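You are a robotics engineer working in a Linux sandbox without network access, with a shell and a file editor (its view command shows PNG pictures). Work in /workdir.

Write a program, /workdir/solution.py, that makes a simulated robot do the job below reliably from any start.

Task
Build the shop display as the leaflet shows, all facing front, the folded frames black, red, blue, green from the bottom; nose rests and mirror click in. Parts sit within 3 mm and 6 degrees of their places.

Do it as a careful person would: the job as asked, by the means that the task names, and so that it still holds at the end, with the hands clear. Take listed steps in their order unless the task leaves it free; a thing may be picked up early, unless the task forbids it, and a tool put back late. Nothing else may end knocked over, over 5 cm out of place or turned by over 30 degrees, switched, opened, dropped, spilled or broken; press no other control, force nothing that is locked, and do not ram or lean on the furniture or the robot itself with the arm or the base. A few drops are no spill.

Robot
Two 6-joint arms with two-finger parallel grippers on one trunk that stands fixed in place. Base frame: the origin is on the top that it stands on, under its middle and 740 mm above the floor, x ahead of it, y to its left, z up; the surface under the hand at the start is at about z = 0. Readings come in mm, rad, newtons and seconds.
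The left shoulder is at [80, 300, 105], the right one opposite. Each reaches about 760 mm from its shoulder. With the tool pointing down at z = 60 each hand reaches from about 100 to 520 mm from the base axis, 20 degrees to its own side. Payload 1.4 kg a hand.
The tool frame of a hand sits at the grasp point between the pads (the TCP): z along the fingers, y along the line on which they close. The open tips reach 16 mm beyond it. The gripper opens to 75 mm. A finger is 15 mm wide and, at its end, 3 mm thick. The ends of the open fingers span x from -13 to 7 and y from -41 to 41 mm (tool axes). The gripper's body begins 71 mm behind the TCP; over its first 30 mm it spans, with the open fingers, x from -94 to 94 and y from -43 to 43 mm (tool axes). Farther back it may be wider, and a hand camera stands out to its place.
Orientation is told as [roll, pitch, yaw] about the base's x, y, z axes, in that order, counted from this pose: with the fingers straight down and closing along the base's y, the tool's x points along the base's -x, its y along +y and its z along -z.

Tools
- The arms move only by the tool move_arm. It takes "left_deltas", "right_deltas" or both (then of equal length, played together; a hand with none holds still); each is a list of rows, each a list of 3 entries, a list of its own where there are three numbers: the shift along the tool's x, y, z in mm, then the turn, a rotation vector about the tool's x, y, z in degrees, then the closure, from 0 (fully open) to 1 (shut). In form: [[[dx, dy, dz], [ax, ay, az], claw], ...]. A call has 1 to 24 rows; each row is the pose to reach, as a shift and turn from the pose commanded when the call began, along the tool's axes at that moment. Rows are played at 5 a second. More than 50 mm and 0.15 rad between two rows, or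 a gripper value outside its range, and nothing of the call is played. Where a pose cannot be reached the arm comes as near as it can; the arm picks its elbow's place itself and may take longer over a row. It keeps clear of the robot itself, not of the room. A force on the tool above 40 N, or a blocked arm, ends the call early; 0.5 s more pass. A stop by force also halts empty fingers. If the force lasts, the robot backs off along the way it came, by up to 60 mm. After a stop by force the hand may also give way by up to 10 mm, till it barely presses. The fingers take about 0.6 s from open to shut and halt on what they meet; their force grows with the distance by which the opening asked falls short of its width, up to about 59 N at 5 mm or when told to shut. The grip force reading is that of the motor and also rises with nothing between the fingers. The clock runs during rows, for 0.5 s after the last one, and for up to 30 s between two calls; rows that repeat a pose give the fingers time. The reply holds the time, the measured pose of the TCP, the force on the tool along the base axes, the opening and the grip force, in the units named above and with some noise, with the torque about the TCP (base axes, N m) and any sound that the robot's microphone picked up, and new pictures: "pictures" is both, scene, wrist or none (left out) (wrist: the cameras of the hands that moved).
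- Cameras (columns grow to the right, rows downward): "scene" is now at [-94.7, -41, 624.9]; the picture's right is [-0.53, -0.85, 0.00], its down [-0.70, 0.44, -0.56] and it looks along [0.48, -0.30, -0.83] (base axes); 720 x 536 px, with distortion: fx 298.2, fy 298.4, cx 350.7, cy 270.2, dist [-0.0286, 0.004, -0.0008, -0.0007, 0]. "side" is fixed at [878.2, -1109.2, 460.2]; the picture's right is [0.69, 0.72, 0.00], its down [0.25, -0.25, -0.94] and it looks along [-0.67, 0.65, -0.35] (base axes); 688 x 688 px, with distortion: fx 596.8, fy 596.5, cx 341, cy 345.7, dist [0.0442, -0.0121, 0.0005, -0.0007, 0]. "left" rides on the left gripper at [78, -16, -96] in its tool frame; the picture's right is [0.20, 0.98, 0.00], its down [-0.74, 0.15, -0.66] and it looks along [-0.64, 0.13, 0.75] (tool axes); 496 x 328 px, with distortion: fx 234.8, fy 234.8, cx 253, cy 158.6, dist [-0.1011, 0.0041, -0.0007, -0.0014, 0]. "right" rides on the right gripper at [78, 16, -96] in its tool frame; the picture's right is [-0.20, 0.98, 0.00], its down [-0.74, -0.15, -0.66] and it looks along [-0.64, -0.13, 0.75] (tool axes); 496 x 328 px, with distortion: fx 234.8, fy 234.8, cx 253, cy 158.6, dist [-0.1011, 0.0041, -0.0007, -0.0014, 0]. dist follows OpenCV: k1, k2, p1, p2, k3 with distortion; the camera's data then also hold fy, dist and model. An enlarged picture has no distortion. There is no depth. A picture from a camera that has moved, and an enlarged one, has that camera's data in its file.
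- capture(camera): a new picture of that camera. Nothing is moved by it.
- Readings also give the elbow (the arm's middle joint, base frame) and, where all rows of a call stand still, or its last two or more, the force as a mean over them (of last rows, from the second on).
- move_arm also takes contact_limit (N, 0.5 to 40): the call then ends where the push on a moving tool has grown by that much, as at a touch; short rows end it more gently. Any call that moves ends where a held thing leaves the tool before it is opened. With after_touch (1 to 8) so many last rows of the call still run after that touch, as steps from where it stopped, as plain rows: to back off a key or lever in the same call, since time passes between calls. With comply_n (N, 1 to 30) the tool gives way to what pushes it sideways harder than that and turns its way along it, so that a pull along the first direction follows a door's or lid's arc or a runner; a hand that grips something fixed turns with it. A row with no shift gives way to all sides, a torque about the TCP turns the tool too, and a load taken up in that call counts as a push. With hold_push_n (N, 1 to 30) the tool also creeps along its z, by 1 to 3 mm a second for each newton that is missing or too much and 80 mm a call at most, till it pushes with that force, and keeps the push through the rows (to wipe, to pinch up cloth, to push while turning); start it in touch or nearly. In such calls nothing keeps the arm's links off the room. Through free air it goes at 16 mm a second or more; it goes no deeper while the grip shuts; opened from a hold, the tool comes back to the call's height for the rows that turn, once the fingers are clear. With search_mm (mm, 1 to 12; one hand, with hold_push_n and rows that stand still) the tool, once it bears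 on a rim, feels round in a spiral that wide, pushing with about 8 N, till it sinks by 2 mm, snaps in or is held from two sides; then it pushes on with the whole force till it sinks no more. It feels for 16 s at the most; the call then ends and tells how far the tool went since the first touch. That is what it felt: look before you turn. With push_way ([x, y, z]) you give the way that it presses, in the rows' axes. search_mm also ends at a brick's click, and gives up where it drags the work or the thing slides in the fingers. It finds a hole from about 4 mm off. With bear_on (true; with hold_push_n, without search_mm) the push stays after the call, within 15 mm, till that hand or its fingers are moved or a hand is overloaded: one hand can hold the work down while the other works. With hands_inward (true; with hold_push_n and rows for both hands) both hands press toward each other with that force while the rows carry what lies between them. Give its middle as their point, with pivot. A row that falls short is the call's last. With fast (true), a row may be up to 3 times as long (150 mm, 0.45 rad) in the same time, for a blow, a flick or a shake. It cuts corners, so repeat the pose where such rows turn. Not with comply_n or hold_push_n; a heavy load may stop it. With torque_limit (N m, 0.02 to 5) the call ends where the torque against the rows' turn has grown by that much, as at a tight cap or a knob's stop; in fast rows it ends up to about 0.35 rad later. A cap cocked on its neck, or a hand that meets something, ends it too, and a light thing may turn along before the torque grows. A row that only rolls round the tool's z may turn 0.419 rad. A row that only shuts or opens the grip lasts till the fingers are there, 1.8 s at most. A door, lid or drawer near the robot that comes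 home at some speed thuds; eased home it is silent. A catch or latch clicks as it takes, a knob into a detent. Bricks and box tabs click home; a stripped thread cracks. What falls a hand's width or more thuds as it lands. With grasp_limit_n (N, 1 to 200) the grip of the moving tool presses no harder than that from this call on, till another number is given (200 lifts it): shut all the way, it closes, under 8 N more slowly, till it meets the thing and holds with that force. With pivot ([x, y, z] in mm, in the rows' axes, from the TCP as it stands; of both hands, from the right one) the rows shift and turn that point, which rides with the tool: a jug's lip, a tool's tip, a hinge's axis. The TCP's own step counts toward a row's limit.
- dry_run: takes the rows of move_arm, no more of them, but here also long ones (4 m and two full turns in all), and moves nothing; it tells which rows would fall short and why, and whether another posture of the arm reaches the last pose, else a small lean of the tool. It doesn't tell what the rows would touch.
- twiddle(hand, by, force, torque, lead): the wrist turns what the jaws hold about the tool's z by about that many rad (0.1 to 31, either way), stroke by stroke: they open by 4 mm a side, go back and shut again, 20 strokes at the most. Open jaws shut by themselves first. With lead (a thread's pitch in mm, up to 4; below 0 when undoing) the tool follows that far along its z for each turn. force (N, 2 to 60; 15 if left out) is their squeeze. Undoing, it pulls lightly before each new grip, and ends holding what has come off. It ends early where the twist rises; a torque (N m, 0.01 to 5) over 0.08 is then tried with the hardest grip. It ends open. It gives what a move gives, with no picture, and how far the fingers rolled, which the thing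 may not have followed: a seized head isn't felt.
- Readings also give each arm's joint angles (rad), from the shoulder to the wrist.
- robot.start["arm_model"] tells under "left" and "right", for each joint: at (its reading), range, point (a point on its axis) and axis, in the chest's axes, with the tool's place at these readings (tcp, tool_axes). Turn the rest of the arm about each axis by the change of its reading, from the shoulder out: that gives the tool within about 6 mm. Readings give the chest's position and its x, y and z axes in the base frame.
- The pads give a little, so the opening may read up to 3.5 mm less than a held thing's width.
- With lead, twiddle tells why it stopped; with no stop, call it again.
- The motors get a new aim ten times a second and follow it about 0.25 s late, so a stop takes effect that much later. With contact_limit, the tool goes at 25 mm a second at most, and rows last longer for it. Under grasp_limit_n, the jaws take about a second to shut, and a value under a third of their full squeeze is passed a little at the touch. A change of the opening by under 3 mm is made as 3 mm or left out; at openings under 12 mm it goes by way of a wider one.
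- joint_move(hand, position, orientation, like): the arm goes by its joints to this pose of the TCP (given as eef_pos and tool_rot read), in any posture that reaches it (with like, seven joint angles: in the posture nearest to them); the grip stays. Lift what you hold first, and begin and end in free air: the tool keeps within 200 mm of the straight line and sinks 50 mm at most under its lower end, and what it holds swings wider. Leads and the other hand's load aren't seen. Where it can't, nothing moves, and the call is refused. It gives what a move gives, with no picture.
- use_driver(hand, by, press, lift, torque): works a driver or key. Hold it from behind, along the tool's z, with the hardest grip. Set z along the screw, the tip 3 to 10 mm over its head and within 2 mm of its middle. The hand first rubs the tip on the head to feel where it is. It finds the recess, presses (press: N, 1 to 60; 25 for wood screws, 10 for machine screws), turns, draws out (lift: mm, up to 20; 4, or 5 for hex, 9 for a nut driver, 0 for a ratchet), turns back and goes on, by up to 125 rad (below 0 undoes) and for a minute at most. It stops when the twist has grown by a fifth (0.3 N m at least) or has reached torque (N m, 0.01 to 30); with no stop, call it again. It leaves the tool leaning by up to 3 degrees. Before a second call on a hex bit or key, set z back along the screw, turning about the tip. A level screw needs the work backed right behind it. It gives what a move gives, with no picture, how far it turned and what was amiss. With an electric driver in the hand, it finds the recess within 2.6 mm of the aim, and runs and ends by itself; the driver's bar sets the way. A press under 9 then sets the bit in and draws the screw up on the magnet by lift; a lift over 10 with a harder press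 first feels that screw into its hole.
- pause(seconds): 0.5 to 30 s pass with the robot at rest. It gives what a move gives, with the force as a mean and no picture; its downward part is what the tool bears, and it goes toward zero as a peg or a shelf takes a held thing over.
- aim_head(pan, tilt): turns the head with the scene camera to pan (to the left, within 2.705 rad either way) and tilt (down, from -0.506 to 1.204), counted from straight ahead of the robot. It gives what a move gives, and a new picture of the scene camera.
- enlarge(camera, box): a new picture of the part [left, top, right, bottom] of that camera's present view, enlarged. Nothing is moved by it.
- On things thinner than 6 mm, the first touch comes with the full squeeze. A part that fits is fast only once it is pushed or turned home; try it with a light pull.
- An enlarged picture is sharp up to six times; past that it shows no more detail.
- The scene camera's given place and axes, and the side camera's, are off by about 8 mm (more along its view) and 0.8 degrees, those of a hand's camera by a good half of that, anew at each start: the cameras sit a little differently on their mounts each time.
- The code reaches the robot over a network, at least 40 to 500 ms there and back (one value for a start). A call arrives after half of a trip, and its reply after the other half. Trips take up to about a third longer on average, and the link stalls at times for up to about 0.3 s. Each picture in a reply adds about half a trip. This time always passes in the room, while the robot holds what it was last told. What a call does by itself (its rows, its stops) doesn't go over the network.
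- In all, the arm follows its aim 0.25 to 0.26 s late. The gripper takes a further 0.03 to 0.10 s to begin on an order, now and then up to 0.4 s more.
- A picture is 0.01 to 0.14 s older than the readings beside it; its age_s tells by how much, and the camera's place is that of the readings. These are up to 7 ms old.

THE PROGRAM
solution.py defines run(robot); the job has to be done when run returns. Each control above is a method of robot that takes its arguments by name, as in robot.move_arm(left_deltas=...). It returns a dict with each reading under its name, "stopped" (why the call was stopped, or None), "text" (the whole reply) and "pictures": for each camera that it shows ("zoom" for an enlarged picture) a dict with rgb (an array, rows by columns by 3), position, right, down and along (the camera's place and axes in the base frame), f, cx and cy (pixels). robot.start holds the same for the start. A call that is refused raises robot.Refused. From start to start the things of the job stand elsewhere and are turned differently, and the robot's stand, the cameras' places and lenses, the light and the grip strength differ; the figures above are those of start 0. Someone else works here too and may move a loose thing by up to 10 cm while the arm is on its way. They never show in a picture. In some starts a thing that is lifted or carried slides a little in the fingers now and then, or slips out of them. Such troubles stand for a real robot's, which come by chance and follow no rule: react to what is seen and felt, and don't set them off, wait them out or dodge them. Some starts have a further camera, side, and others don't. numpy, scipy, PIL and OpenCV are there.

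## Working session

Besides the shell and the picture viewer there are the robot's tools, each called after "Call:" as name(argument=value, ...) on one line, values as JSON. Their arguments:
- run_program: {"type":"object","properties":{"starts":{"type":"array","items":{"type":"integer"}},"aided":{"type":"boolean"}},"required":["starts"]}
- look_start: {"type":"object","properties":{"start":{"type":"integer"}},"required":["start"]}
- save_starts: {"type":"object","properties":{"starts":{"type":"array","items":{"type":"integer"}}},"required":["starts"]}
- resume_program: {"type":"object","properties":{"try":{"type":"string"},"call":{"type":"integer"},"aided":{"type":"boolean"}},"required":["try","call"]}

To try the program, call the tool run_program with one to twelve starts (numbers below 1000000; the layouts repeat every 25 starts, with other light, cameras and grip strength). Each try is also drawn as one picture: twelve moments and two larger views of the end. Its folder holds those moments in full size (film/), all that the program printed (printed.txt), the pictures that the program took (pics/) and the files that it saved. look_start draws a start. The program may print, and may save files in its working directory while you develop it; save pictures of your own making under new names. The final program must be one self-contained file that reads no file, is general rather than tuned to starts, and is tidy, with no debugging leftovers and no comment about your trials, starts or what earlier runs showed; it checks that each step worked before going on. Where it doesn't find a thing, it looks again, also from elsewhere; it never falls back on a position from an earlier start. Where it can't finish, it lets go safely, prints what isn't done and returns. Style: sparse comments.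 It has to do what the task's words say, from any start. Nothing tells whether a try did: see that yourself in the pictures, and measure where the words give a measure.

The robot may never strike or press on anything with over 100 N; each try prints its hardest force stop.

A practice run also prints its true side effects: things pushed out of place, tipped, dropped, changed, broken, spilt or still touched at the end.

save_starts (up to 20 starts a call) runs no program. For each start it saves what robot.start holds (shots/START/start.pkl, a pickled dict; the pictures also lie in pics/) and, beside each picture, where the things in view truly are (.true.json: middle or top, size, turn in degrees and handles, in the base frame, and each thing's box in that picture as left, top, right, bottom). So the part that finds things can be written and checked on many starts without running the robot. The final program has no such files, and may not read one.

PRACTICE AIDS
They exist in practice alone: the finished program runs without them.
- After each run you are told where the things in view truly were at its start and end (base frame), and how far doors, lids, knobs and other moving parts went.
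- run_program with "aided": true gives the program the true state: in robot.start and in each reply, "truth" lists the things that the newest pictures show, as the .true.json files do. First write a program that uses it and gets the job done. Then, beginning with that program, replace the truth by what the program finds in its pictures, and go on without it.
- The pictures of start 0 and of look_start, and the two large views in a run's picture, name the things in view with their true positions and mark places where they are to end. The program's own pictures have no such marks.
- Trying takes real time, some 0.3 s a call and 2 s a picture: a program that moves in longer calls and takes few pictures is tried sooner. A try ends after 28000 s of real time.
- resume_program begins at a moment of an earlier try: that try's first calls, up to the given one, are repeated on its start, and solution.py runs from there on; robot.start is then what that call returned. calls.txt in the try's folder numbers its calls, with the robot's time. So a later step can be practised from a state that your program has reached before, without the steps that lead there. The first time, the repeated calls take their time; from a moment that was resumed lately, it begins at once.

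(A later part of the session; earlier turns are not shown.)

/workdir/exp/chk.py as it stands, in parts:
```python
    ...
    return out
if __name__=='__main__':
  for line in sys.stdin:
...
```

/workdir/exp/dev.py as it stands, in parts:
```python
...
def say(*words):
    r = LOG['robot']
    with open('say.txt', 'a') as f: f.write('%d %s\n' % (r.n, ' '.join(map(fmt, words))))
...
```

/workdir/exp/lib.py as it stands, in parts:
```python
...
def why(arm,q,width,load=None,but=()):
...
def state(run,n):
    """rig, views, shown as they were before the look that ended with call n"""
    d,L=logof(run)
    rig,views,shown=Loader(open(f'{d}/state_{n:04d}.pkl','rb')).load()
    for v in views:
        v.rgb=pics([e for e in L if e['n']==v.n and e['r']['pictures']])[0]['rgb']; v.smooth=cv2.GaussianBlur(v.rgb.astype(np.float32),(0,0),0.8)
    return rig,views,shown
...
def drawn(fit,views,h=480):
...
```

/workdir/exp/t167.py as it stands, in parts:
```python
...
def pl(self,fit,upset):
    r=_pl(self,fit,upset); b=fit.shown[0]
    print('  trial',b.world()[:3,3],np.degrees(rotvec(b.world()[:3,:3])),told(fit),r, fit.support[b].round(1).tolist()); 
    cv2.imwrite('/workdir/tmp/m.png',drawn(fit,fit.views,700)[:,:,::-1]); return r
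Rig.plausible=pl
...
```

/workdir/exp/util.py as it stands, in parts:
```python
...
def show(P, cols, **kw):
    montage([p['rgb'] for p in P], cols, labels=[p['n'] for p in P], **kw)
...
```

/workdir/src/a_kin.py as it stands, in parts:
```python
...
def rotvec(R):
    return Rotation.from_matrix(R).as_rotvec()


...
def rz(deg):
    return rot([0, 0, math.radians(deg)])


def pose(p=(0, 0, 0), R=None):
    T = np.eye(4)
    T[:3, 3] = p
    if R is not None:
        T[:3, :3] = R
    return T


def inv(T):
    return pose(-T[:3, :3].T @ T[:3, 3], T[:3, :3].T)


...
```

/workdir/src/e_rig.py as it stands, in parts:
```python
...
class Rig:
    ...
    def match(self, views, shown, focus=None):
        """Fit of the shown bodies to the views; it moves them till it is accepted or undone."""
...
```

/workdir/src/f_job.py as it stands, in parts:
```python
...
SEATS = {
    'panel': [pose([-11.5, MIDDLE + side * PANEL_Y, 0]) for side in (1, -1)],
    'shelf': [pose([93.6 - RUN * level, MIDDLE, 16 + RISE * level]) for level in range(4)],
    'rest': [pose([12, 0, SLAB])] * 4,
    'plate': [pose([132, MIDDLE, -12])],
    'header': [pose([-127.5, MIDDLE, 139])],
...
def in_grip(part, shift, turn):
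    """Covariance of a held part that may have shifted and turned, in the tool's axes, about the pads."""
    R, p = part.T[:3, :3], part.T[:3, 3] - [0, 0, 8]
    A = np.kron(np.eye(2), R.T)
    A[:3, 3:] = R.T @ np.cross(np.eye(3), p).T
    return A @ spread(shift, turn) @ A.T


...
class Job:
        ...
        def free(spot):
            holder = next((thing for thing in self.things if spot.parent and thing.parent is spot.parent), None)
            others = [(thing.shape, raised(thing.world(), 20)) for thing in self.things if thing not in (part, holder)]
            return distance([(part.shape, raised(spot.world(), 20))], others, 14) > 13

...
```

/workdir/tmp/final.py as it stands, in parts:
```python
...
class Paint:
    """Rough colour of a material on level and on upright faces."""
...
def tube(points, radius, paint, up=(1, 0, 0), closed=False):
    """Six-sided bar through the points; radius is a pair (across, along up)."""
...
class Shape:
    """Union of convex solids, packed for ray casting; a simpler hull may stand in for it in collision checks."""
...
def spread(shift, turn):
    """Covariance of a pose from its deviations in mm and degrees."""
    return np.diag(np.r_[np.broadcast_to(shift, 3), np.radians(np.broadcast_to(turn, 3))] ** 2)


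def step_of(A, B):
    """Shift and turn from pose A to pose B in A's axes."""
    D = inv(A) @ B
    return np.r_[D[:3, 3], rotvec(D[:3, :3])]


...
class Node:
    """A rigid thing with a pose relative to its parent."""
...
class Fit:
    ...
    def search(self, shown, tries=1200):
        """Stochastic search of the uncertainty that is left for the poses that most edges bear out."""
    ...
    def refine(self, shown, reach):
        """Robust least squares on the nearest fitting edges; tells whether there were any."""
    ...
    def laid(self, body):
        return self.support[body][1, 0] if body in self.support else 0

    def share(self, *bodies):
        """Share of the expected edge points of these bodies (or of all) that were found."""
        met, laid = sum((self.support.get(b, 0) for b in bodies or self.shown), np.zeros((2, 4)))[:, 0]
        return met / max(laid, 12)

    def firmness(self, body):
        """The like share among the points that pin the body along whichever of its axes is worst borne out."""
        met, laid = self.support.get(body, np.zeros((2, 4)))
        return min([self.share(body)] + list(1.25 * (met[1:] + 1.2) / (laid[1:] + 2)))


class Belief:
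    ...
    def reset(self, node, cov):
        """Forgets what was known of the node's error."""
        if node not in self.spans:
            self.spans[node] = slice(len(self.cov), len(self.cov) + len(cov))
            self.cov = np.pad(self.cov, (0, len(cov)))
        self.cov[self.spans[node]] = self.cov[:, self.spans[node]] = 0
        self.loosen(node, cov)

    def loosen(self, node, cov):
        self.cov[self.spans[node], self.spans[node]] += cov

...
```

View /workdir/runs/042_start195/film.png

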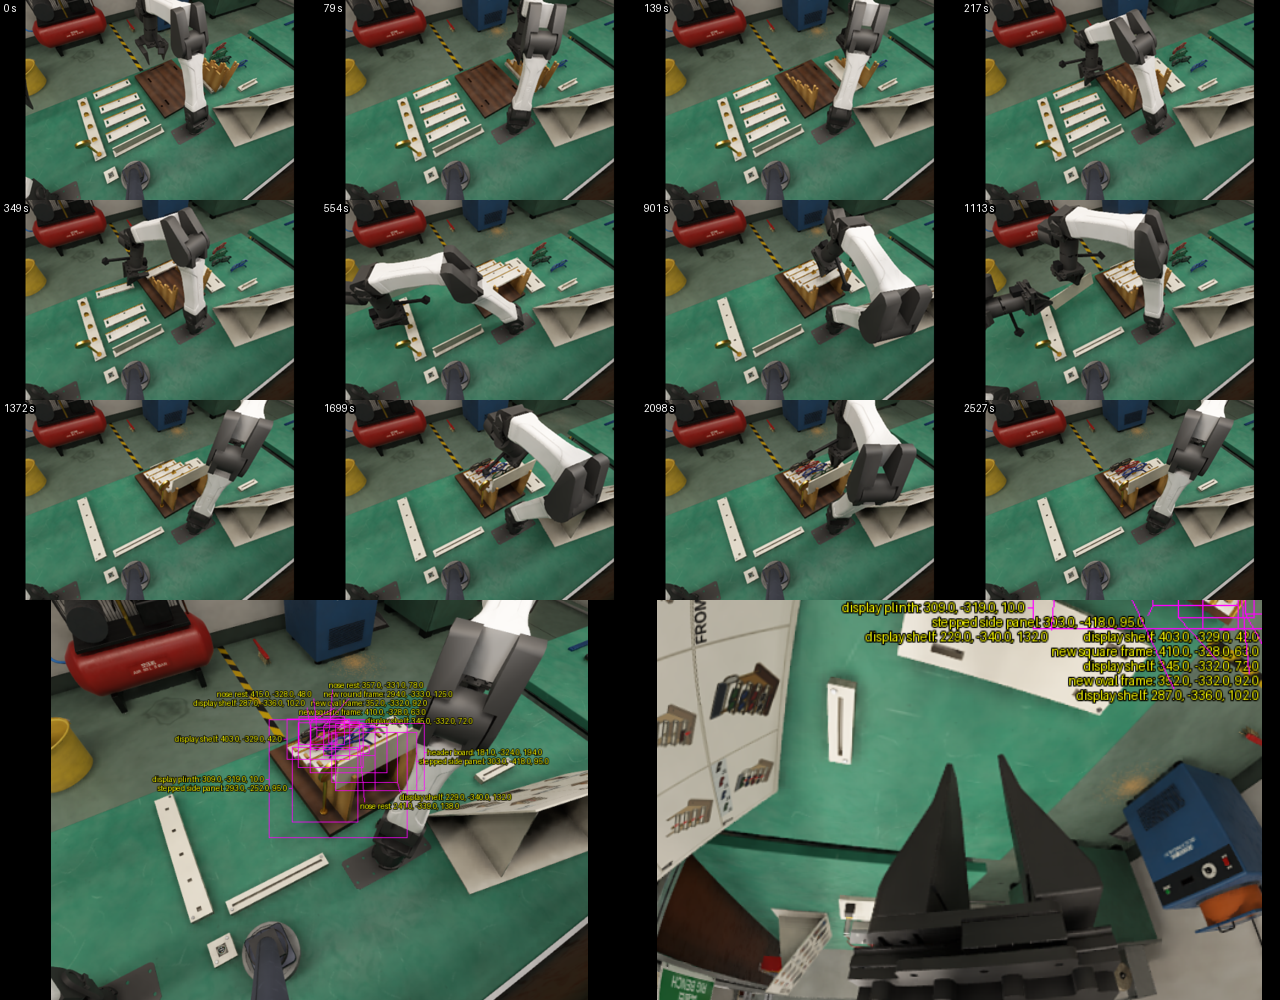

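```bash
cd /workdir && sed -n 1,501p src/b_vision.py
```

```text
# ---------------------------------------------------------------- solids and scenes

class Paint:
    """Rough colour of a material on level and on upright faces."""

    def __init__(self, top, side, creases=True, edges=True):
        self.top, self.side = np.array(top, float), np.array(side, float)
        self.creases, self.edges = creases, edges


BENCH = Paint((55, 130, 95), (55, 130, 95))
WHITE = Paint((220, 218, 210), (135, 135, 125))
WALNUT = Paint((110, 72, 52), (35, 22, 15))
BEECH = Paint((220, 170, 90), (150, 103, 40))
BRASS = Paint((195, 150, 45), (160, 120, 35), creases=False)
FINGER = Paint((48, 48, 48), (42, 42, 42), creases=False)
UNKNOWN = Paint((0, 0, 0), (0, 0, 0), edges=False)


class Solid:
    """Convex body between two outlines with equally many corners."""

    def __init__(self, a, b, paint):
        a, b = np.array(a, float), np.array(b, float)
        n = len(a)
        a1, b1 = np.roll(a, -1, 0), np.roll(b, -1, 0)
        normals = np.vstack([np.cross(b1 - a, b - a1), np.cross(a - a[0], a1 - a[0]).sum(0),
                             np.cross(b - b[0], b1 - b[0]).sum(0)])
        normals /= np.linalg.norm(normals, axis=1, keepdims=True)
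        on = np.vstack([(a + b + a1 + b1) / 4, a.mean(0), b.mean(0)])
        self.corners = np.vstack([a, b])
        self.centre = self.corners.mean(0)
        normals *= np.sign(((on - self.centre) * normals).sum(1))[:, None]
        self.normals, self.offsets = normals, (normals * on).sum(1)
        self.radius = np.linalg.norm(self.corners - self.centre, axis=1).max()
        i = np.arange(n)
        self.edges = np.concatenate([np.stack(e, 1) for e in ((a, a1), (b, b1), (a, b))])
        self.sides = np.concatenate([np.c_[i, i * 0 + n], np.c_[i, i * 0 + n + 1], np.c_[i, i - 1] % n])
        self.paint = paint


def block(x0, x1, y0, y1, z0, z1, paint, inset0=0.0, inset1=0.0):
    def ring(z, d):
        return [(x0 + d, y0 + d, z), (x1 - d, y0 + d, z), (x1 - d, y1 - d, z), (x0 + d, y1 - d, z)]
    return Solid(ring(z0, inset0), ring(z1, inset1), paint)


def prism(outline, axis, lo, hi, paint):
    return Solid(np.insert(np.array(outline, float), axis, lo, 1), np.insert(np.array(outline, float), axis, hi, 1), paint)


def rod(p, q, radius, paint, n=12, up=(0.3, 0.5, 0.8)):
    """Prism from p to q; radius may be a pair (across, along up)."""
    p, q = np.array(p, float), np.array(q, float)
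    u = unit(np.cross(q - p, up))
    v = unit(np.cross(u, q - p))
    a = (np.arange(n) + 0.5) * 2 * math.pi / n
    ru, rv = np.broadcast_to(radius, 2) / math.cos(math.pi / n)
    ring = np.outer(np.cos(a) * ru, u) + np.outer(np.sin(a) * rv, v)
    return Solid(p + ring, q + ring, paint)


def tube(points, radius, paint, up=(1, 0, 0), closed=False):
    """Six-sided bar through the points; radius is a pair (across, along up)."""
    points = np.array(points, float)
    ends = np.pad(points, ((1, 1), (0, 0)), 'wrap' if closed else 'edge')
    a, rings = np.arange(6) * math.pi / 3, []
    for p, along in zip(points, ends[2:] - ends[:-2]):
        u = unit(np.cross(along, up))
        rings.append(p + np.outer(np.sin(a) * radius[0] / 0.866, u) + np.outer(np.cos(a) * radius[1], unit(np.cross(u, along))))
    return [Solid(a, b, paint) for a, b in zip(rings, rings[1:] + rings[:closed])]


def pierced(x0, x1, y0, y1, z0, z1, holes, paint):
    """Slab with holes (x0, x1, y0, y1) whose spans along y do not overlap unless they are equal."""
    solids, y = [], y0
    for span in sorted({h[2:] for h in holes}):
        solids.append(block(x0, x1, y, span[0], z0, z1, paint))
        x = x0
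        for h in sorted(h for h in holes if h[2:] == span):
            solids.append(block(x, h[0], *span, z0, z1, paint))
            x = h[1]
        solids.append(block(x, x1, *span, z0, z1, paint))
        y = span[1]
    return solids + [block(x0, x1, y, y1, z0, z1, paint)]


class Shape:
    """Union of convex solids, packed for ray casting; a simpler hull may stand in for it in collision checks."""

    def __init__(self, solids, hull=None):
        self.hull = Shape(hull) if hull else self
        most = max(len(s.normals) for s in solids)
        fill = [np.minimum(np.arange(most), len(s.normals) - 1) for s in solids]
        self.normals = np.array([s.normals[i] for s, i in zip(solids, fill)])
        self.offsets = np.array([s.offsets[i] for s, i in zip(solids, fill)])
        self.centres = np.array([s.centre for s in solids])
        self.radii = np.array([s.radius for s in solids])
        self.top = np.array([s.paint.top for s in solids])
        self.side = np.array([s.paint.side for s in solids])
        self.creases = np.array([s.paint.creases for s in solids])
        self.known = np.array([s.paint.edges for s in solids])
        self.edges = np.concatenate([s.edges for s in solids])
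        self.edge_normals = np.concatenate([s.normals[s.sides] for s in solids])
        self.edge_known = np.concatenate([np.full(len(s.edges), s.paint.edges) for s in solids])
        self.corners = np.concatenate([s.corners for s in solids])
        self.low, self.high = self.corners.min(0), self.corners.max(0)
        self.middle, self.radius = (self.low + self.high) / 2, np.linalg.norm(self.high - self.low) / 2
        points = np.concatenate([np.linspace(a, b, int(np.linalg.norm(b - a) / 6) + 2) for a, b in self.edges])
        self.points = points[np.unique(np.round(points / 2), axis=0, return_index=True)[1]]

    def cast(self, origin, rays):
        """Distance, solid and face normal of the first hit of each unit ray."""
        depth, solid, normal = np.full(len(rays), np.inf), np.zeros(len(rays), int), np.zeros((len(rays), 3))
        with np.errstate(divide='ignore', invalid='ignore'):
            a, b = (self.low - origin) / rays, (self.high - origin) / rays
            near = np.flatnonzero(np.maximum(np.minimum(a, b).max(1), 0) <= np.maximum(a, b).min(1))
            if not len(near):
                return depth, solid, normal
            to = self.centres - origin
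            along = rays[near] @ to.T
            i, s = np.nonzero(((to ** 2).sum(1) - along ** 2 < self.radii ** 2) & (along > -self.radii))
            i = near[i]
            slope = np.einsum('pmk,pk->pm', self.normals[s], rays[i])
            t = (self.offsets - self.normals @ origin)[s] / slope
        enter = np.where(slope < 0, t, -np.inf)
        face = enter.argmax(1)
        first = enter[np.arange(len(i)), face]
        hit = np.flatnonzero((first > 1) & (first <= np.where(slope >= 0, t, np.inf).min(1)))
        hit = hit[np.argsort(-first[hit])]
        depth[i[hit]], solid[i[hit]], normal[i[hit]] = first[hit], s[hit], self.normals[s[hit], face[hit]]
        return depth, solid, normal

    def clearance(self, points, most):
        """Lower bound of the least distance from the points to the shape, negative inside."""
        points = points[((points > self.low - most) & (points < self.high + most)).all(1)]
        planes = points @ self.normals.reshape(-1, 3).T - self.offsets.ravel()
        return planes.reshape(len(points), *self.offsets.shape).max(2).min(initial=most)


def distance(these, those, most):
    """Least distance, up to most, between two lists of (shape, pose); the bench counts among those."""
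    least = min([most] + [(a.hull.corners @ A[2, :3]).min() + A[2, 3] for a, A in these])
    middles = [np.array([apply(T, s.middle) for s, T in group]).reshape(-1, 3) for group in (these, those)]
    radii = [np.array([s.radius for s, _ in group]) for group in (these, those)]
    near = np.linalg.norm(middles[0][:, None] - middles[1], axis=2) < radii[0][:, None] + radii[1] + most
    for i, j in zip(*np.nonzero(near)):
        a, b, T = these[i][0].hull, those[j][0].hull, inv(those[j][1]) @ these[i][1]
        corners = apply(T, a.corners)
        if (corners.min(0) < b.high + least).all() and (corners.max(0) > b.low - least).all():
            least = min(least, b.clearance(apply(T, a.points), most), a.clearance(apply(inv(T), b.points), most))
        if least <= 0:
            break
    return least


def spread(shift, turn):
    """Covariance of a pose from its deviations in mm and degrees."""
    return np.diag(np.r_[np.broadcast_to(shift, 3), np.radians(np.broadcast_to(turn, 3))] ** 2)


def step_of(A, B):
    """Shift and turn from pose A to pose B in A's axes."""
    D = inv(A) @ B
    return np.r_[D[:3, 3], rotvec(D[:3, :3])]


def moved(T, d):
    return T @ pose(d[:3], rot(d[3:]))


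class Node:
    """A rigid thing with a pose relative to its parent."""

    def __init__(self, name, shape=None, T=None, parent=None):
        self.name, self.shape = name, shape
        self.T, self.parent = np.eye(4) if T is None else T, parent

    def world(self):
        return self.T if self.parent is None else self.parent.world() @ self.T

    def line(self):
        return [self] + (self.parent.line() if self.parent else [])

    def attach(self, parent):
        W = self.world()
        self.parent, self.T = parent, W if parent is None else inv(parent.world()) @ W

    def placed(self):
        return self.shape, self.world()

    def sensitivity(self):
        return np.eye(6)

    def correct(self, step):
        self.T = moved(self.T, step)


def trace(bodies, origin, rays):
    """What each ray meets first: distance, body (-1 for the bench), expected colour, and what is known of it."""
    with np.errstate(divide='ignore'):
        depth = np.where(rays[:, 2] < 0, -origin[2] / rays[:, 2], 1e4) + 3
    which, colour = np.full(len(rays), -1), np.tile(BENCH.top, (len(rays), 1))
    known, creases = np.ones(len(rays), bool), np.ones(len(rays), bool)
    for k, body in enumerate(bodies):
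        W, shape = body.world(), body.shape
        d, solid, normal = shape.cast(apply(inv(W), origin), rays @ W[:3, :3])
        i = np.flatnonzero(d < depth)
        s = solid[i]
        lit = np.clip(normal[i] @ W[2, :3], -0.3, 1)[:, None]
        depth[i], which[i], known[i], creases[i] = d[i], k, shape.known[s], shape.creases[s]
        colour[i] = shape.side[s] + lit * (shape.top[s] - shape.side[s])
    return depth, which, colour, known, creases


# ---------------------------------------------------------------- pictures and pose fitting

def camera_pose(picture):
    return pose(picture['position'], ortho(np.array([picture['right'], picture['down'], picture['along']]).T))


class View:
    """A picture together with the node of the camera that took it."""

    def __init__(self, picture, camera):
        self.camera = camera
        self.rgb = picture['rgb']
        self.smooth = cv2.GaussianBlur(self.rgb.astype(np.float32), (0, 0), 0.8)
        self.size = np.array(self.rgb.shape[1::-1])
        self.f = np.array([picture['f'], picture.get('fy', picture['f'])])
        self.centre = np.array([picture['cx'], picture['cy']]) - PIXEL_MIDDLE
        self.dist = np.array(picture.get('dist', np.zeros(5)), float)

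    def project(self, points):
        """Pixel positions and depths of points in the base frame."""
        p = apply(inv(self.camera.world()), points)
        z = np.maximum(p[..., 2], 1.0)
        x, y = p[..., 0] / z, p[..., 1] / z
        k1, k2, p1, p2, _ = self.dist
        r2 = np.minimum(x * x + y * y, 3.5)
        s = 1 + k1 * r2 + k2 * r2 * r2
        uv = np.stack([x * s + 2 * p1 * x * y + p2 * (r2 + 2 * x * x), y * s + p1 * (r2 + 2 * y * y) + 2 * p2 * x * y], -1)
        return uv * self.f + self.centre, p[..., 2]

    def rays(self, uv):
        goal = (uv - self.centre) / self.f
        p = goal.copy()
        k1, k2, p1, p2, _ = self.dist
        for _ in range(12 if self.dist.any() else 0):
            x, y = p.T
            r2 = np.minimum(x * x + y * y, 3.5)
            drift = np.c_[2 * p1 * x * y + p2 * (r2 + 2 * x * x), p1 * (r2 + 2 * y * y) + 2 * p2 * x * y]
            p = (goal - drift) / (1 + k1 * r2 + k2 * r2 * r2)[:, None]
        d = np.c_[p, np.ones(len(p))] @ self.camera.world()[:3, :3].T
        return d / np.linalg.norm(d, axis=1, keepdims=True)

    def inside(self, points, margin=3):
        uv, z = self.project(points)
        return (z > 15) & (uv > margin).all(-1) & (uv < self.size - 1 - margin).all(-1)

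    def read(self, uv, image=None):
        uv = uv.astype(np.float32)
        return cv2.remap(self.smooth if image is None else image, uv[..., 0], uv[..., 1], cv2.INTER_LINEAR,
                         borderMode=cv2.BORDER_REPLICATE)


PIXEL_MIDDLE = 0.5
PLAIN = 0.85


def tone(rgb):
    return np.log(rgb + 30.0)


def hue(tones):
    """What a shadow leaves of a tone."""
    return tones - tones.mean(-1, keepdims=True)


def agreement(seen, expected):
    """From 0 to 1, how well each row of seen changes of tone matches its expected one."""
    size = np.linalg.norm(expected, axis=1, keepdims=True) + 1e-6
    part = np.einsum('nsc,nc->ns', seen, expected) / size
    return np.clip((part - 0.04) / (0.35 * size), 0, 1) * np.clip(part / (np.linalg.norm(seen, axis=2) + 1e-6), 0, 1) ** 3


class Marks:
    """Points on the edges of one body that a view should show, with the colours expected beside them."""

    def __init__(self, view, body, bodies, spacing):
        self.view, self.body = view, body
        W, shape, eye = body.world(), body.shape, view.camera.world()[:3, 3]
        facing = np.einsum('ejk,ek->ej', shape.edge_normals, apply(inv(W), eye) - shape.edges.mean(1))
        edge = np.flatnonzero((facing.max(1) > 0) & shape.edge_known)
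        ends, z = view.project(apply(W, shape.edges[edge]))
        length = np.linalg.norm(ends[:, 1] - ends[:, 0], axis=1)
        count = np.where((z.max(1) > 15) & (length > 2.5), np.clip(np.round(length / spacing), 1, 250), 0).astype(int)
        share = (np.arange(count.sum()) - np.repeat(np.cumsum(count) - count, count) + 0.5) / np.repeat(count, count)
        self.edge, self.share = np.repeat(edge, count), share
        self.keep(view.inside(apply(W, self.local())))
        points = apply(W, self.local())
        along = np.diff(shape.edges[self.edge], axis=1)[:, 0] @ W[:3, :3].T
        self.uv, z = view.project(points)
        tangent = view.project(points + 0.1 * along / np.linalg.norm(along, axis=1, keepdims=True))[0] - self.uv
        self.normal = tangent[:, ::-1] * [1, -1] / np.maximum(np.linalg.norm(tangent, axis=1, keepdims=True), 1e-9)
        self.scale = z / view.f[0]
        n = len(points)
        rays = view.rays(np.concatenate([self.uv + k * self.normal for k in (-0.02, 0.02, -2, 2, -5, 5)]))
        depth, which, colour, known, creases = (v.reshape(6, n, *v.shape[1:]) for v in trace(bodies, eye, rays))
        own = which == bodies.index(body)
        touches = own[:2] & (np.abs(depth[:2] - np.linalg.norm(points - eye, axis=1)) < 0.6)
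        sheer = np.linalg.norm(tone(colour[1]) - tone(colour[0]), axis=1)
        self.contrast = tone(colour[3]) - tone(colour[2])
        steady = np.linalg.norm(tone(colour[2:4]) - tone(colour[:2]), axis=2).max(0) < 0.5 * sheer
        soft = own[:2].all(0) & ~creases[:2].any(0)
        self.keep(touches.any(0) & (sheer > 0.22) & steady & known.all(0) & ~soft)

    def keep(self, mask):
        for name in ('edge', 'share', 'uv', 'normal', 'scale', 'contrast'):
            if hasattr(self, name):
                setattr(self, name, getattr(self, name)[mask])

    def local(self):
        ends = self.body.shape.edges[self.edge]
        return ends[:, 0] + self.share[:, None] * (ends[:, 1] - ends[:, 0])

    def jacobian(self, free):
        points = apply(self.body.world(), self.local())
        uv = self.view.project(points)[0]
        g = np.stack([((self.view.project(points + 0.01 * e)[0] - uv) * self.normal).sum(1) / 0.01 for e in np.eye(3)], 1)
        self.pull = (g * self.scale[:, None] @ self.body.world()[:3, :3]) ** 2
        J = np.zeros((len(points), 6 * len(free)))
        for k, node in enumerate(free):
            sign = (node in self.body.line()) - (node in self.view.camera.line())
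            if sign:
                W = node.world()
                J[:, 6 * k:6 * k + 6] = sign * np.c_[g @ W[:3, :3], np.cross(points - W[:3, 3], g) @ W[:3, :3]]
        return J

    def scan(self, reach):
        """How well the picture bears out each mark at every offset, and the best-placed offset near each."""
        s = np.arange(-reach - 2, reach + 3)
        line = self.uv[:, None] + s[None, :, None] * self.normal[:, None]
        tangent = (self.normal[:, ::-1] * [1, -1])[:, None]
        profile = sum(self.view.read(line + k * tangent) for k in (-1.5, 0, 1.5)) / 3
        seen = tone(profile[:, 4:]) - tone(profile[:, :-4])
        quality, change = agreement(seen, self.contrast), profile[:, 2:] - profile[:, :-2]
        by_hue = agreement(hue(seen), hue(self.contrast)) * (np.linalg.norm(hue(self.contrast), axis=1, keepdims=True) > 0.4)
        quality = np.maximum(quality, 0.8 * by_hue)
        slope = np.linalg.norm(change, axis=2)
        before, here, after = slope[:, :-2], slope[:, 1:-1], slope[:, 2:]
        peak = (here >= before) & (here > after) & (here > 0) & ((line[:, 2:-2] > 1) & (line[:, 2:-2] < self.view.size - 2)).all(2)
        fine = np.clip(0.5 * (before - after) / np.minimum(before - 2 * here + after, -1e-6), -0.5, 0.5)
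        return quality * peak, s[2:-2] + fine * peak


class Fit:
    """Moves the free nodes, within their joint uncertainty, till the edges of the shown bodies match the views."""

    def __init__(self, views, bodies, shown, free, cov):
        self.views, self.bodies, self.shown, self.free = views, bodies, shown, free
        self.start = [node.T.copy() for node in free]
        self.before, self.cov, self.prior = cov, cov, np.linalg.inv(cov)
        self.marks, self.support = [], {}

    def drift(self):
        return np.concatenate([step_of(T, node.T) for T, node in zip(self.start, self.free)])

    def shift(self, x):
        for k, node in enumerate(self.free):
            node.T = moved(node.T, x[6 * k:6 * k + 6])

    def undo(self):
        for T, node in zip(self.start, self.free):
            node.T = T.copy()

    def lay(self, shown, spacing):
        marks = (Marks(v, b, self.bodies, spacing) for v in self.views for b in shown
                 if v.inside(apply(b.world(), b.shape.hull.points)).any())
        self.marks = [m for m in marks if len(m.edge)]
        return sum(len(m.edge) for m in self.marks) > 5

    def search(self, shown, tries=1200):
        """Stochastic search of the uncertainty that is left for the poses that most edges bear out."""
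        if not self.lay(shown, 9):
            return
        rng = np.random.default_rng(len(self.marks))
        root = np.linalg.cholesky((self.cov + self.cov.T) / 2)
        J = np.vstack([m.jacobian(self.free) for m in self.marks]) @ root
        width = np.linalg.norm(J, axis=1)
        reach = int(np.clip(3 * np.percentile(width, 90), 6, 90))
        quality = np.vstack([m.scan(reach)[0] for m in self.marks]).astype(np.float32)
        pick = rng.permutation(len(J))[:500]
        J, quality = J[pick], quality[pick]
        _, sizes, axes = np.linalg.svd(J, full_matrices=False)
        axes = axes[:int(np.clip((sizes > 0.6 * len(J) ** 0.5).sum(), 2, 12))]
        J = J @ axes.T
        size, best, blur = 1.0, np.zeros((1, len(axes))), max(np.median(width) / 4, 1.2)
        while True:
            field = quality.copy()
            for k in range(1, min(int(2.5 * blur), reach) + 1):
                near = np.float32(math.exp(-0.5 * (k / blur) ** 2))
                field[:, k:] = np.maximum(field[:, k:], near * quality[:, :-k])
                field[:, :-k] = np.maximum(field[:, :-k], near * quality[:, k:])
            for _ in range(2):
                x = best[rng.integers(len(best), size=tries)] + size * rng.standard_normal((tries, len(axes)))
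                x[:len(best)] = best
                at = np.clip(np.rint(x @ J.T).astype(np.int32) + reach, 0, 2 * reach)
                score = field[np.arange(len(J)), at].sum(1) - 0.5 * (x ** 2).sum(1)
                best = x[np.argsort(-score)[:tries // 40]]
                size *= 0.7
            if blur <= 1.2:
                break
            blur = max(blur * 0.6, 1.2)
        self.shift(root @ axes.T @ best[0])

    def refine(self, shown, reach):
        """Robust least squares on the nearest fitting edges; tells whether there were any."""
        self.support = {}
        if not self.lay(shown, 7):
            return False
        quality, where = (np.vstack(v) for v in zip(*[m.scan(reach) for m in self.marks]))
        J = np.vstack([m.jacobian(self.free) for m in self.marks])
        drift, x = self.drift(), np.zeros(J.shape[1])
        for blur in np.geomspace(reach / 2, 0.8, 9):
            miss = where - (J @ x)[:, None]
            like = quality / (1 + (miss / blur) ** 2) ** 2
            at = np.arange(len(J)), like.argmax(1)
            weight = like[at] / max(blur, 1.2) ** 2
            info = J.T @ (J * weight[:, None]) + self.prior
            x = np.linalg.solve(info, J.T @ (weight * where[at]) - self.prior @ drift)
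        self.shift(x)
        self.cov = np.linalg.inv(info)
        good = (quality[at] > 0.25) & (np.abs(where[at] - J @ x) < 1.3)
        for m, met in zip(self.marks, np.split(good, np.cumsum([len(m.edge) for m in self.marks]))):
            plain = np.clip(np.linalg.norm(m.contrast, axis=1) / PLAIN, 0, 1) ** 2
            m.good = met  # dev
            counts = np.c_[np.ones(len(met)), m.pull] * np.maximum(met, plain)[:, None]
            self.support[m.body] = self.support.get(m.body, 0) + np.array([met @ counts, counts.sum(0)])
        return True

    def laid(self, body):
        return self.support[body][1, 0] if body in self.support else 0

    def share(self, *bodies):
        """Share of the expected edge points of these bodies (or of all) that were found."""
        met, laid = sum((self.support.get(b, 0) for b in bodies or self.shown), np.zeros((2, 4)))[:, 0]
        return met / max(laid, 12)

    def firmness(self, body):
        """The like share among the points that pin the body along whichever of its axes is worst borne out."""
        met, laid = self.support.get(body, np.zeros((2, 4)))
        return min([self.share(body)] + list(1.25 * (met[1:] + 1.2) / (laid[1:] + 2)))


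class Belief:
    """One covariance over the errors of the arms, the cameras and the things, narrowed by every fit."""

    def __init__(self):
        self.cov, self.spans = np.zeros((0, 0)), {}

    def reset(self, node, cov):
        """Forgets what was known of the node's error."""
        if node not in self.spans:
            self.spans[node] = slice(len(self.cov), len(self.cov) + len(cov))
            self.cov = np.pad(self.cov, (0, len(cov)))
        self.cov[self.spans[node]] = self.cov[:, self.spans[node]] = 0
        self.loosen(node, cov)

    def loosen(self, node, cov):
        self.cov[self.spans[node], self.spans[node]] += cov

    def fade(self, node, keep, cov):
        """Lets the node's errors lose memory: so much of each is kept, the rest is drawn anew."""
        self.cov[self.spans[node]] *= keep[:, None]
        self.cov[:, self.spans[node]] *= keep
        self.loosen(node, cov * (1 - keep ** 2))

    def link(self, nodes):
        link = np.zeros((6 * len(nodes), len(self.cov)))
        for k, node in enumerate(nodes):
            link[6 * k:6 * k + 6, self.spans[node]] = node.sensitivity()
        return link

    def fit(self, views, bodies, shown):
        used = {node for end in shown + [v.camera for v in views] for node in end.line()}
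        free = [node for node in self.spans if node in used]
        link = self.link(free)
        return Fit(views, bodies, shown, free, link @ self.cov @ link.T + np.kron(np.eye(len(free)), spread(0.12, 0.05)))

    def accept(self, fit):
        drift = fit.drift()
        fit.undo()
        gain = self.cov @ self.link(fit.free).T @ fit.prior
        self.cov -= gain @ (fit.before - fit.cov) @ gain.T
        self.cov = (self.cov + self.cov.T) / 2
        step = gain @ drift
        for node, span in self.spans.items():
            node.correct(step[span])
```

```bash
cd /workdir && cat > exp/fr.py <<'EOF'
import glob,sys,re
for d in sorted(sum((glob.glob(f'/workdir/runs/{r}*') for r in sys.argv[1:]),[])):
    cur=None; out=[]
    for l in open(d+'/say.txt'):
        w=l.split()
        if len(w)>2 and w[1]=='==':
            cur=w[5] if w[3]=='install' and w[4]=='frame' else None
            if cur: out.append('|'+cur)
        elif cur and len(w)>2 and w[1]=='dipped':
            v=re.findall(r'-?\d+\.?\d*',l.split(']')[0].split('[')[1]); v=list(map(float,v))
            out.append(('*%s(%.1f %.1f %.1f)'%(w[0],*v)) if v[2]>2.5 else '(%.1f)'%v[0])
    print(d[-12:],' '.join(out))
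EOF
python exp/fr.py 038 039 040 041 042 | cut -c1-260
```

```text
/038_start12 |0 (-0.2) |1 (-0.1) (-0.1) |2 (-0.4) |3 (-0.4)
/038_start13 |0 (0.2) |1 (-0.2) |2 (-0.2) |3 (0.2)
/038_start14 |0 (0.1) |1 (0.4) |2 (-0.3) |3 (-0.1)
/038_start15 |0 (-0.2) (0.4) (0.6) |1 (0.1) |2 (0.2) |3 (0.3)
/038_start16 |0 (0.1) |1 (-0.2) |2 (-0.2) |3 (-0.6)
/038_start17 |0 (0.2) |1 (4.0) (4.5) (4.8) (5.3) (5.3) *961(6.7 0.8 3.5) *991(6.7 2.2 2.6) (10.0) (26.6) (-2.1) (0.1) |2 (-0.7) |3 (0.3)
/038_start18 |0 (0.0) |1 (0.5) (0.5) |2 (-0.2) (-0.3) |3 (-0.4)
/038_start19 |0 (0.4) |1 (-0.4) |2 (0.4) |3 (0.1)
/038_start20 |0 (-0.1) |1 (-0.1) |2 (0.1) |3 (-0.3)
/038_start21 
/038_start22 
/038_start23 |0 (0.0) |1 (0.3) |2 (0.3) |3 (-1.0) (-0.1)
039_start150 |0 (-0.3) (-0.1) |1 (0.3) |2 (-0.5) |3 (0.1)
039_start151 |0 (-0.0) |1 (-0.5) |2 (-0.6) |3 (-0.8) (-0.5)
039_start152 |0 (0.2) |1 (0.4) (0.3) |2 (-0.2) |3 (-0.1)
039_start153 |0 (-0.8) |1 (0.0) |2 (-0.1) |3 (0.5)
039_start154 |0 (-0.2) |1 (-0.3) |2 (-0.1) |3 (-0.6)
039_start155 |0 (0.2) (0.3) |1 (-0.2) |2 (0.3) |3 (-0.7)
039_start156 |0 (-0.1) |1 (-0.5) |2 (-0.7) (-0.1) |3 (-0.6) (-0.8)
039_start157 |0 (0.2) |1 (0.5) |2 (-0.4) (-0.4) |3 (0.1)
039_start158 |0 (0.3) |1 (-0.3) |2 (-0.1) (0.4) |3 (0.3)
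039_start159 |0 (-0.2) |1 (-0.5) |2 (0.3) |3 (-0.6) (-0.7)
039_start160 |0 (-0.3) |1 (0.4) |2 (0.7) |3 (-0.1)
039_start161 |0 (0.0) |1 (-0.8) |2 (-0.7) |3 (-0.3) (-0.3)
040_start162 |0 (0.1) |1 (0.7) (-0.0) (-0.4) |2 (-0.2) |3 (-1.0) (-0.4)
040_start163 |0 (0.2) |1 (-0.0) |2 (-0.4) |3 (-0.2)
040_start164 |0 (-0.3) |1 (0.1) |2 (-0.8) |3 (0.1)
040_start165 |0 (0.2) |1 (-0.4) |2 (-0.7) (-0.8) |3 (0.3)
040_start166 |0 (-0.2) (-0.2) |1 (-0.6) |2 (0.1) |3 (0.0)
040_start167 
040_start168 |0 (1.2) (-0.0) |1 (0.2) |2 (-0.4) |3 (-0.8)
040_start169 |0 (-0.5) (0.0) |1 (0.3) |2 (-0.4) |3 (0.2)
040_start170 |0 (-0.0) |1 (0.2) (-0.3) |2 (-0.5) |3 (0.4) (0.3)
040_start171 |0 (0.1) |1 (-0.3) |2 (-0.1) |3 (-0.5)
040_start172 |0 (0.1) |1 (0.2) |2 (-0.3) |3 (-0.1)
040_start173 |0 (0.4) |1 (1.0) (0.1) |2 (-0.0) |3 (-0.4)
041_start175 |0 (0.3) |1 (0.3) |2 (0.0) |3 (-0.7) (-0.4)
041_start176 |0 (-0.7) |1 (-0.4) |2 (-0.6) (0.2) |3 (0.1)
041_start177 |0 (-0.2) |1 (0.0) |2 (-0.4) |3 (-0.5) (0.1)
041_start178 |0 (0.2) |1 (-0.1) |2 (-0.1) |3 (-0.7) (-0.3)
041_start179 |0 (-0.6) |1 (0.4) |2 (-0.1) |3 (0.2)
041_start180 |0 (0.2) |1 (0.2) |2 (0.2) |3 (-0.4)
041_start181 |0 (-0.4) |1 (-0.3) |2 (-0.6) |3 (0.1)
041_start182 |0 (-0.5) |1 (-0.2) |2 (0.1) |3 (-0.4)
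041_start183 |0 (0.1) |1 (0.3) |2 (-0.0) |3 (0.3)
041_start184 |0 (0.5) |1 (-0.0) |2 (-0.1) |3 (-0.4)
041_start185 |0 (0.0) |1 (0.2) |2 (0.1) |3 (-0.4) (0.3)
041_start186 |0 (-0.0) |1 (-0.2) (0.0) |2 (0.7) (0.1) |3 (-0.3)
042_start187 |0 (0.1) |1 (0.2) |2 (-0.4) |3 (0.3)
042_start188 |0 (0.2) |1 (0.1) |2 (-0.3) |3 *931(1.1 -1.2 4.2) *942(0.6 -0.8 3.7) *952(0.3 -0.6 3.9) *965(1.9 -0.1 4.1) (-0.3)
042_start189 |0 (0.2) |1 (-0.2) |2 (0.2) |3 (-0.6)
042_start190 |0 (-0.5) |1 (-0.3) |2 (-0.2) |3 (-0.2)
042_start191 |0 (-0.4) |1 (0.1) |2 (-0.3) |3 (-0.2)
042_start192 |0 (-0.3) |1 (4.2) (0.1) |2 (0.4) |3 (-1.1) (0.3)
042_start193 |0 (-0.1) |1 (-0.3) |2 (-0.1) |3 (-0.1)
042_start194 |0 (0.9) (0.5) |1 (0.6) |2 (-0.3) |3 (-0.2)
042_start195 |0 (0.0) |1 (0.4) |2 (-0.1) |3 *934(-0.9 -9.9 3.4) *944(-0.7 -9.5 3.2) *951(-0.3 -6.2 3.9) *961(-1.2 -7.4 2.9) *974(-0.2 -5.5 3.2) *988(-1.1 -8.7 2.6) *1003(-1.0 -7.6 2.8) *1015(-1.5 -8.6 2.9) *1023(-1.2 -7.8 2.5) (1.1) *1095(0.5 -1.3 4.3) *1107(0
042_start196 |0 (0.3) |1 (-0.1) |2 (-0.1) (0.1) |3 (0.2)
042_start197 |0 (-0.3) |1 (-0.1) |2 (-0.4) |3 (-0.2) (0.1)
042_start198 |0 (-0.1) |1 (-0.9) (0.4) |2 (-0.6) (-0.3) (0.6) |3 (-0.6)
```

```bash
cd /workdir/exp && cat > fold.py <<'EOF'
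from lib import *
import sys
SPEC={'black':(25.7, 19.1, 3.9, 30.4, (55, 48, 45), (25, 22, 20)),'red':(26.1, 17.5, 2.75, 28, (185, 35, 28), (100, 20, 15)),'blue':(24.7, 21, 2.1, 33, (50, 62, 150), (20, 25, 85)),'green':(25.7, 19.1, 3.9, 30.4, (45, 112, 55), (18, 55, 28))}
def pieces(half_width, half_height, squareness, bridge, top, side):
    paint = Paint(top, side, creases=False)
    t = (np.arange(16) + 0.5) * math.pi / 8
    y, z = (np.sign(v) * np.abs(v) ** (2 / squareness) for v in (np.cos(t), np.sin(t)))
    y, z = 34.6 + half_width * y, 1.95 + half_height * (1 + z)
    inner, outer = 35.6 - half_width, 32.6 + half_width
    solids = tube([(0, -inner, bridge - 2), (1, -3, bridge), (1, 3, bridge), (0, inner, bridge - 2)], (1.95, 2.3), paint)
    T=[]
    for s, fold in ((1, 8), (-1, 0)):
        hinge, along = np.array([-9.65, s * 66.1, 31.7]), rz(fold) @ [0, -s, 0] * [-1, 1, 1]
        solids += tube(np.c_[-y ** 2 / 910, s * y, z], (1.95, 2.3), paint, closed=True)
        solids += tube([(-4, s * outer, 31.7), (-5, s * 66.5, 31.7), hinge], (2, 2.2), paint, (0, 0, 1))
        T.append((Shape(tube([d * along - [0, 0, drop] for d, drop in ((0, 0), (82, 0), (98, 7.2), (121, 29.6))], (2.6, 1.7), paint)),hinge))
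    return Shape(solids),T
P={k:pieces(*v) for k,v in SPEC.items()}
def fold(run,n,name,show=None):
    rig,views,shown=state(run,n)
    part=[t for t in rig.things if t.name==name][0]
    if part not in shown: return None
    part.shape=P[name][0]
    kids=[Node('temple',s,pose(h),part) for s,h in P[name][1]]
    for k in kids: rig.belief.reset(k,spread(0.05,[0.05,0.05,4]))
    if isinstance(part.parent,Hand): rig.belief.loosen(part,in_grip(part,[1,0.5,1],[2,1,1]))
    rig.things+=kids; shown=shown+kids
    fit=rig.match(views,shown,part)
    fit.search(kids); fit.refine(shown,8); fit.refine(shown,4)
    a=[math.degrees(rotvec(k.T[:3,:3])[2]) for k in kids]
    i=fit.free.index(kids[0])
    g=step_of(inv(rig.right.hold.T),part.T) if isinstance(part.parent,Hand) else np.zeros(6)
    if show is not None: show.append(drawn(fit,views))
    return '%d outer %.1f (sd %.1f) inner %.1f  part %d/%d outer %d/%d inner %d/%d'%(n,8-a[0],math.degrees(fit.cov[6*i+5,6*i+5]**.5),a[1],100*fit.share(part),fit.laid(part),100*fit.share(kids[0]),fit.laid(kids[0]),100*fit.share(kids[1]),fit.laid(kids[1]))+('  grip %s %s y%d'%(g[:3].round(1),np.degrees(g[3:]).round(1),rig.right.hold.T[1,3]) if g.any() else '')
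if __name__=='__main__':
    run,name=sys.argv[1:3]; show=[]
    for n in sys.argv[3:]: print(fold(run,int(n),name,show))
    w=max(i.shape[1] for i in show)
    cv2.imwrite('/workdir/tmp/m.png',np.vstack([cv2.copyMakeBorder(i,0,0,0,w-i.shape[1],0) for i in show[-4:]])[:,:,::-1])
EOF
awk '$1>=575 && $1<=620' ../runs/042_start188/say.txt | cut -c1-150; ls ../runs/042_start188/state_0[56]* | xargs -n1 basename | tr '\n' ' '; python fold.py 042_start188 green 894 899 908 915 921 927 937 948 958 972 978 &  python fold.py 042_start195 green 878 885 895 901 909 930 1021 1076 1083 1089 1131 1166 > ../tmp/o2; wait; cat ../tmp/o2
```

```text
575   look 1.9s plinth:76/132 header:95/98 header:99/367 red:66/122 strip:82/77 panel:57/27 shelf:52/15
575 seated red [-0.1 -0.1 -0.4 | 0.1 -0.4 0.1] 1.00 
575 == 16 stage 2
575 later blue 7.00
575 == 17 stage 3
575 later green 1.13
575 relay 7.00 [215. -79.   0.] 90.00
582   look 1.2s rack:100/93 panel:100/38 black:85/213 blue:88/184 plate :95/44 green:86/157
589   look 1.4s rack:100/91 panel:97/36 black:85/196 blue:89/184 plate :98/43 green:86/173
592 grasp green [-0.2 -0.5 -0.9 | 0.7 0.2 -0.2]
593 closed 14.60
598   look 1.1s rack:100/82 panel:100/38 shelf:100/34 black:83/236 blue:92/186 plate :86/43 green:93/120
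598 held [0.4 -0.9 -0.8 | -0.4 -0.7 -1.3]
605   look 1.5s plinth:64/129 header:100/99 header:100/370 red:79/290 strip:100/125 panel:48/14 shelf:88/20 shelf:83/17 shelf:94/16 green:82/104
607 hover 0 [0. 0.] [-0.2 0.1 -0.4 | 0.2 -0.3 -0.0] [1.53 1.34 0.58]
610 dipped [ 0.2  -1.09 -0.67] [-1.2 -2.2  2.4]
617   look 1.4s plinth:67/96 header:89/140 header:99/384 red:80/284 strip:99/104 panel:50/15 shelf:88/19 shelf:69/15 shelf:94/15 green:70/123
617 seated green [-0.5 -0.2 -0.4 | 0.3 -0.3 -0.3] 1.00 
617 == 18 install header 0
state_0502.pkl state_0512.pkl state_0519.pkl state_0524.pkl state_0535.pkl state_0541.pkl state_0548.pkl state_0558.pkl state_0565.pkl state_0575.pkl state_0582.pkl state_0589.pkl state_0598.pkl state_0605.pkl state_0617.pkl state_0622.pkl state_0626.pkl state_0635.pkl state_0644.pkl state_0648.pkl state_0663.pkl state_0670.pkl state_0675.pkl state_0686.pkl state_0695.pkl 894 outer 8.0 (sd 0.1) inner 0.0  part 60/127 outer 91/146 inner 88/71
899 outer 7.9 (sd 0.1) inner 0.0  part 59/139 outer 90/145 inner 91/88
908 outer 8.2 (sd 0.1) inner -0.7  part 84/153 outer 91/174 inner 32/99  grip [-1.  -0.2 -0. ] [-0.4 -1.   1.3] y-45
915 outer 3.8 (sd 0.1) inner -0.0  part 78/243 outer 29/139 inner 93/138  grip [-2.1 -0.6 -0.6] [-1.  -1.   2.7] y-45
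921 outer 9.0 (sd 0.1) inner -0.1  part 72/243 outer 88/137 inner 95/114  grip [-2.3 -0.5 -0.5] [-0.7 -0.5  2.4] y-45
927 outer 8.9 (sd 0.1) inner -0.1  part 74/240 outer 95/134 inner 92/138  grip [-2.1 -0.4 -0.4] [-0.8 -0.5  2.4] y-45
937 outer 9.8 (sd 0.1) inner -0.1  part 72/239 outer 90/88 inner 90/164  grip [-2.6 -0.8 -0.8] [-0.9  0.5  2.2] y-45
948 outer 10.5 (sd 0.1) inner -0.1  part 72/237 outer 96/83 inner 90/163  grip [-2.7 -0.9 -0.9] [-1.1  0.6  2.2] y-45
958 outer 11.6 (sd 0.1) inner -0.1  part 72/236 outer 93/109 inner 86/159  grip [-2.7 -0.9 -0.9] [-1.3  0.5  2.3] y-45
972 outer 12.4 (sd 0.1) inner -0.1  part 72/240 outer 98/152 inner 96/158  grip [-2.6 -0.8 -1.1] [-1.6  0.5  2.3] y-45
978 outer 7.6 (sd 0.2) inner -0.1  part 72/237 outer 20/141 inner 92/158  grip [-2.4 -1.1 -1.1] [-2.   0.2  2.4] y-45
878 outer 8.0 (sd 0.1) inner -0.1  part 69/137 outer 99/53 inner 79/51
885 outer 8.0 (sd 0.1) inner -0.2  part 62/127 outer 96/54 inner 81/42
895 outer 8.4 (sd 0.2) inner 0.1  part 73/132 outer 80/58 inner 96/49  grip [-0.8  1.2  1. ] [ 1.4 -0.5  0.6] y-52
901 outer 5.2 (sd 0.2) inner 6.5  part 55/255 outer 47/95 inner 36/30  grip [-0.7  0.8  1. ] [ 0.4 -1.1  1. ] y-52
909 outer 9.7 (sd 0.3) inner -3.1  part 58/224 outer 73/78 inner 7/156  grip [-1.1  1.   0.8] [ 0.9 -1.   1.3] y-52
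930 outer 9.1 (sd 0.2) inner 0.0  part 56/233 outer 83/96 inner 80/128  grip [-1.9  1.2  1.3] [ 0.7 -0.   1.8] y-52
1021 outer 9.4 (sd 0.2) inner 0.0  part 62/237 outer 89/96 inner 82/133  grip [-2.4  1.3  1.1] [ 0.7 -0.   2.3] y-52
1076 outer 9.1 (sd 0.1) inner -0.1  part 69/211 outer 98/81 inner 94/76  grip [-1.6 -1.  -2.4] [-1.5 -0.3  1.8] y-45
1083 outer 9.1 (sd 0.1) inner 0.0  part 68/277 outer 83/132 inner 96/171  grip [-2.1 -1.8 -2.7] [-1.9 -0.6  2.8] y-45
1089 outer 9.2 (sd 0.1) inner 0.1  part 68/262 outer 79/147 inner 87/166  grip [-2.2 -2.  -2.7] [-1.9 -0.5  2.6] y-45
1131 outer 10.9 (sd 0.1) inner 0.0  part 71/231 outer 81/128 inner 90/171  grip [-2.5 -2.6 -3.4] [-2.8  0.8  2.2] y-45
1166 outer 10.6 (sd 0.2) inner -0.1  part 68/242 outer 31/129 inner 87/169  grip [-2.4 -3.4 -4. ] [-4.   0.4  2.1] y-45
```

```bash
cd /workdir/exp && ls ../runs/042_start195/film/; grep -n "" ../runs/042_start195/calls.txt | sed -n '895,905p;930,935p' | cut -c1-100; cat > hd.py <<'EOF'
from lib import *
import sys
run=sys.argv[1]; show=[]
for n in map(int,sys.argv[2:]):
    rig,views,shown=state(run,n)
    h=[t for t in rig.things if t.name=='header'][0]
    rig.belief.loosen(h,spread([0.7,8,0.7],0.7))
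    fit=rig.match(views,shown,h)
    arm=rig.right
    print(n,step_of(SEATS['header'][0],h.T).round(2)*[1,1,1,57.3,57.3,57.3],'%d/%d'%(100*fit.firmness(h),fit.laid(h)),why(arm,arm.q,arm.opening))
    show.append(cv2.resize(views[0].rgb,None,fx=1.3,fy=1.3))
h=max(i.shape[0] for i in show)
show=[cv2.resize(i,show[0].shape[1::-1]) for i in show]
cv2.imwrite('/workdir/tmp/m.png',np.vstack([np.hstack(show[i:i+2]) for i in range(0,len(show)-1,2)][:3])[:,:,::-1])
EOF
python hd.py 042_start195 901 918 940 958 980 1021
```

```text
00_0s.png
01_79s.png
02_139s.png
03_217s.png
04_349s.png
05_554s.png
06_901s.png
07_1113s.png
08_1372s.png
09_1699s.png
10_2098s.png
11_2527s.png
895:895 1644.8 s enlarge
896:896 1653.8 s move_arm
897:897 1657.2 s move_arm
898:898 1658.3 s pause
899:899 1658.4 s enlarge
900:900 1658.6 s capture
901:901 1658.7 s enlarge
902:902 1664.2 s move_arm
903:903 1666.4 s move_arm
904:904 1668.6 s move_arm
905:905 1670.8 s move_arm
930:930 1708.2 s enlarge
931:931 1714.7 s move_arm
932:932 1716.5 s move_arm
933:933 1718.5 s move_arm
934:934 1720.3 s move_arm
935:935 1722.1 s move_arm
901 [-0.2   0.46  0.52 -0.   -0.57 -0.  ] 83/335 m0.04(J4) hand-header:6.2 f2-header:16.8 hand-mirror:20.9
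918 [ 0.    0.19  0.02 -0.   -0.57 -0.  ] 64/304 m0.09(J4) hand-header:4.9 f2-header:15.2 f2-shelf:18.9 f1-shelf:19.1
940 [-0.3   0.82  0.44 -0.   -0.57 -0.  ] 67/295 m0.08(J4) hand-header:3.3 f2-header:14.7 f2-shelf:20.3 f1-shelf:21.8
958 [ 0.13 15.92 -0.25 -0.   -0.57 -0.  ] 28/310 m0.07(J4) hand-header:3.7 f2-header:14.9 f2-shelf:19.1 f1-shelf:20.6
980 [-0.09  0.18  0.07  0.   -0.57 -0.  ] 11/289 m0.06(J4) hand-header:5.4 f2-header:16.3 f2-shelf:19.8 f1-shelf:20.1
1021 [ 0.08  9.24 -0.22 -0.   -0.57 -0.  ] 18/304 m0.06(J4) hand-header:5.2 f2-header:15.7 f1-shelf:20.1 f2-shelf:20.1
```

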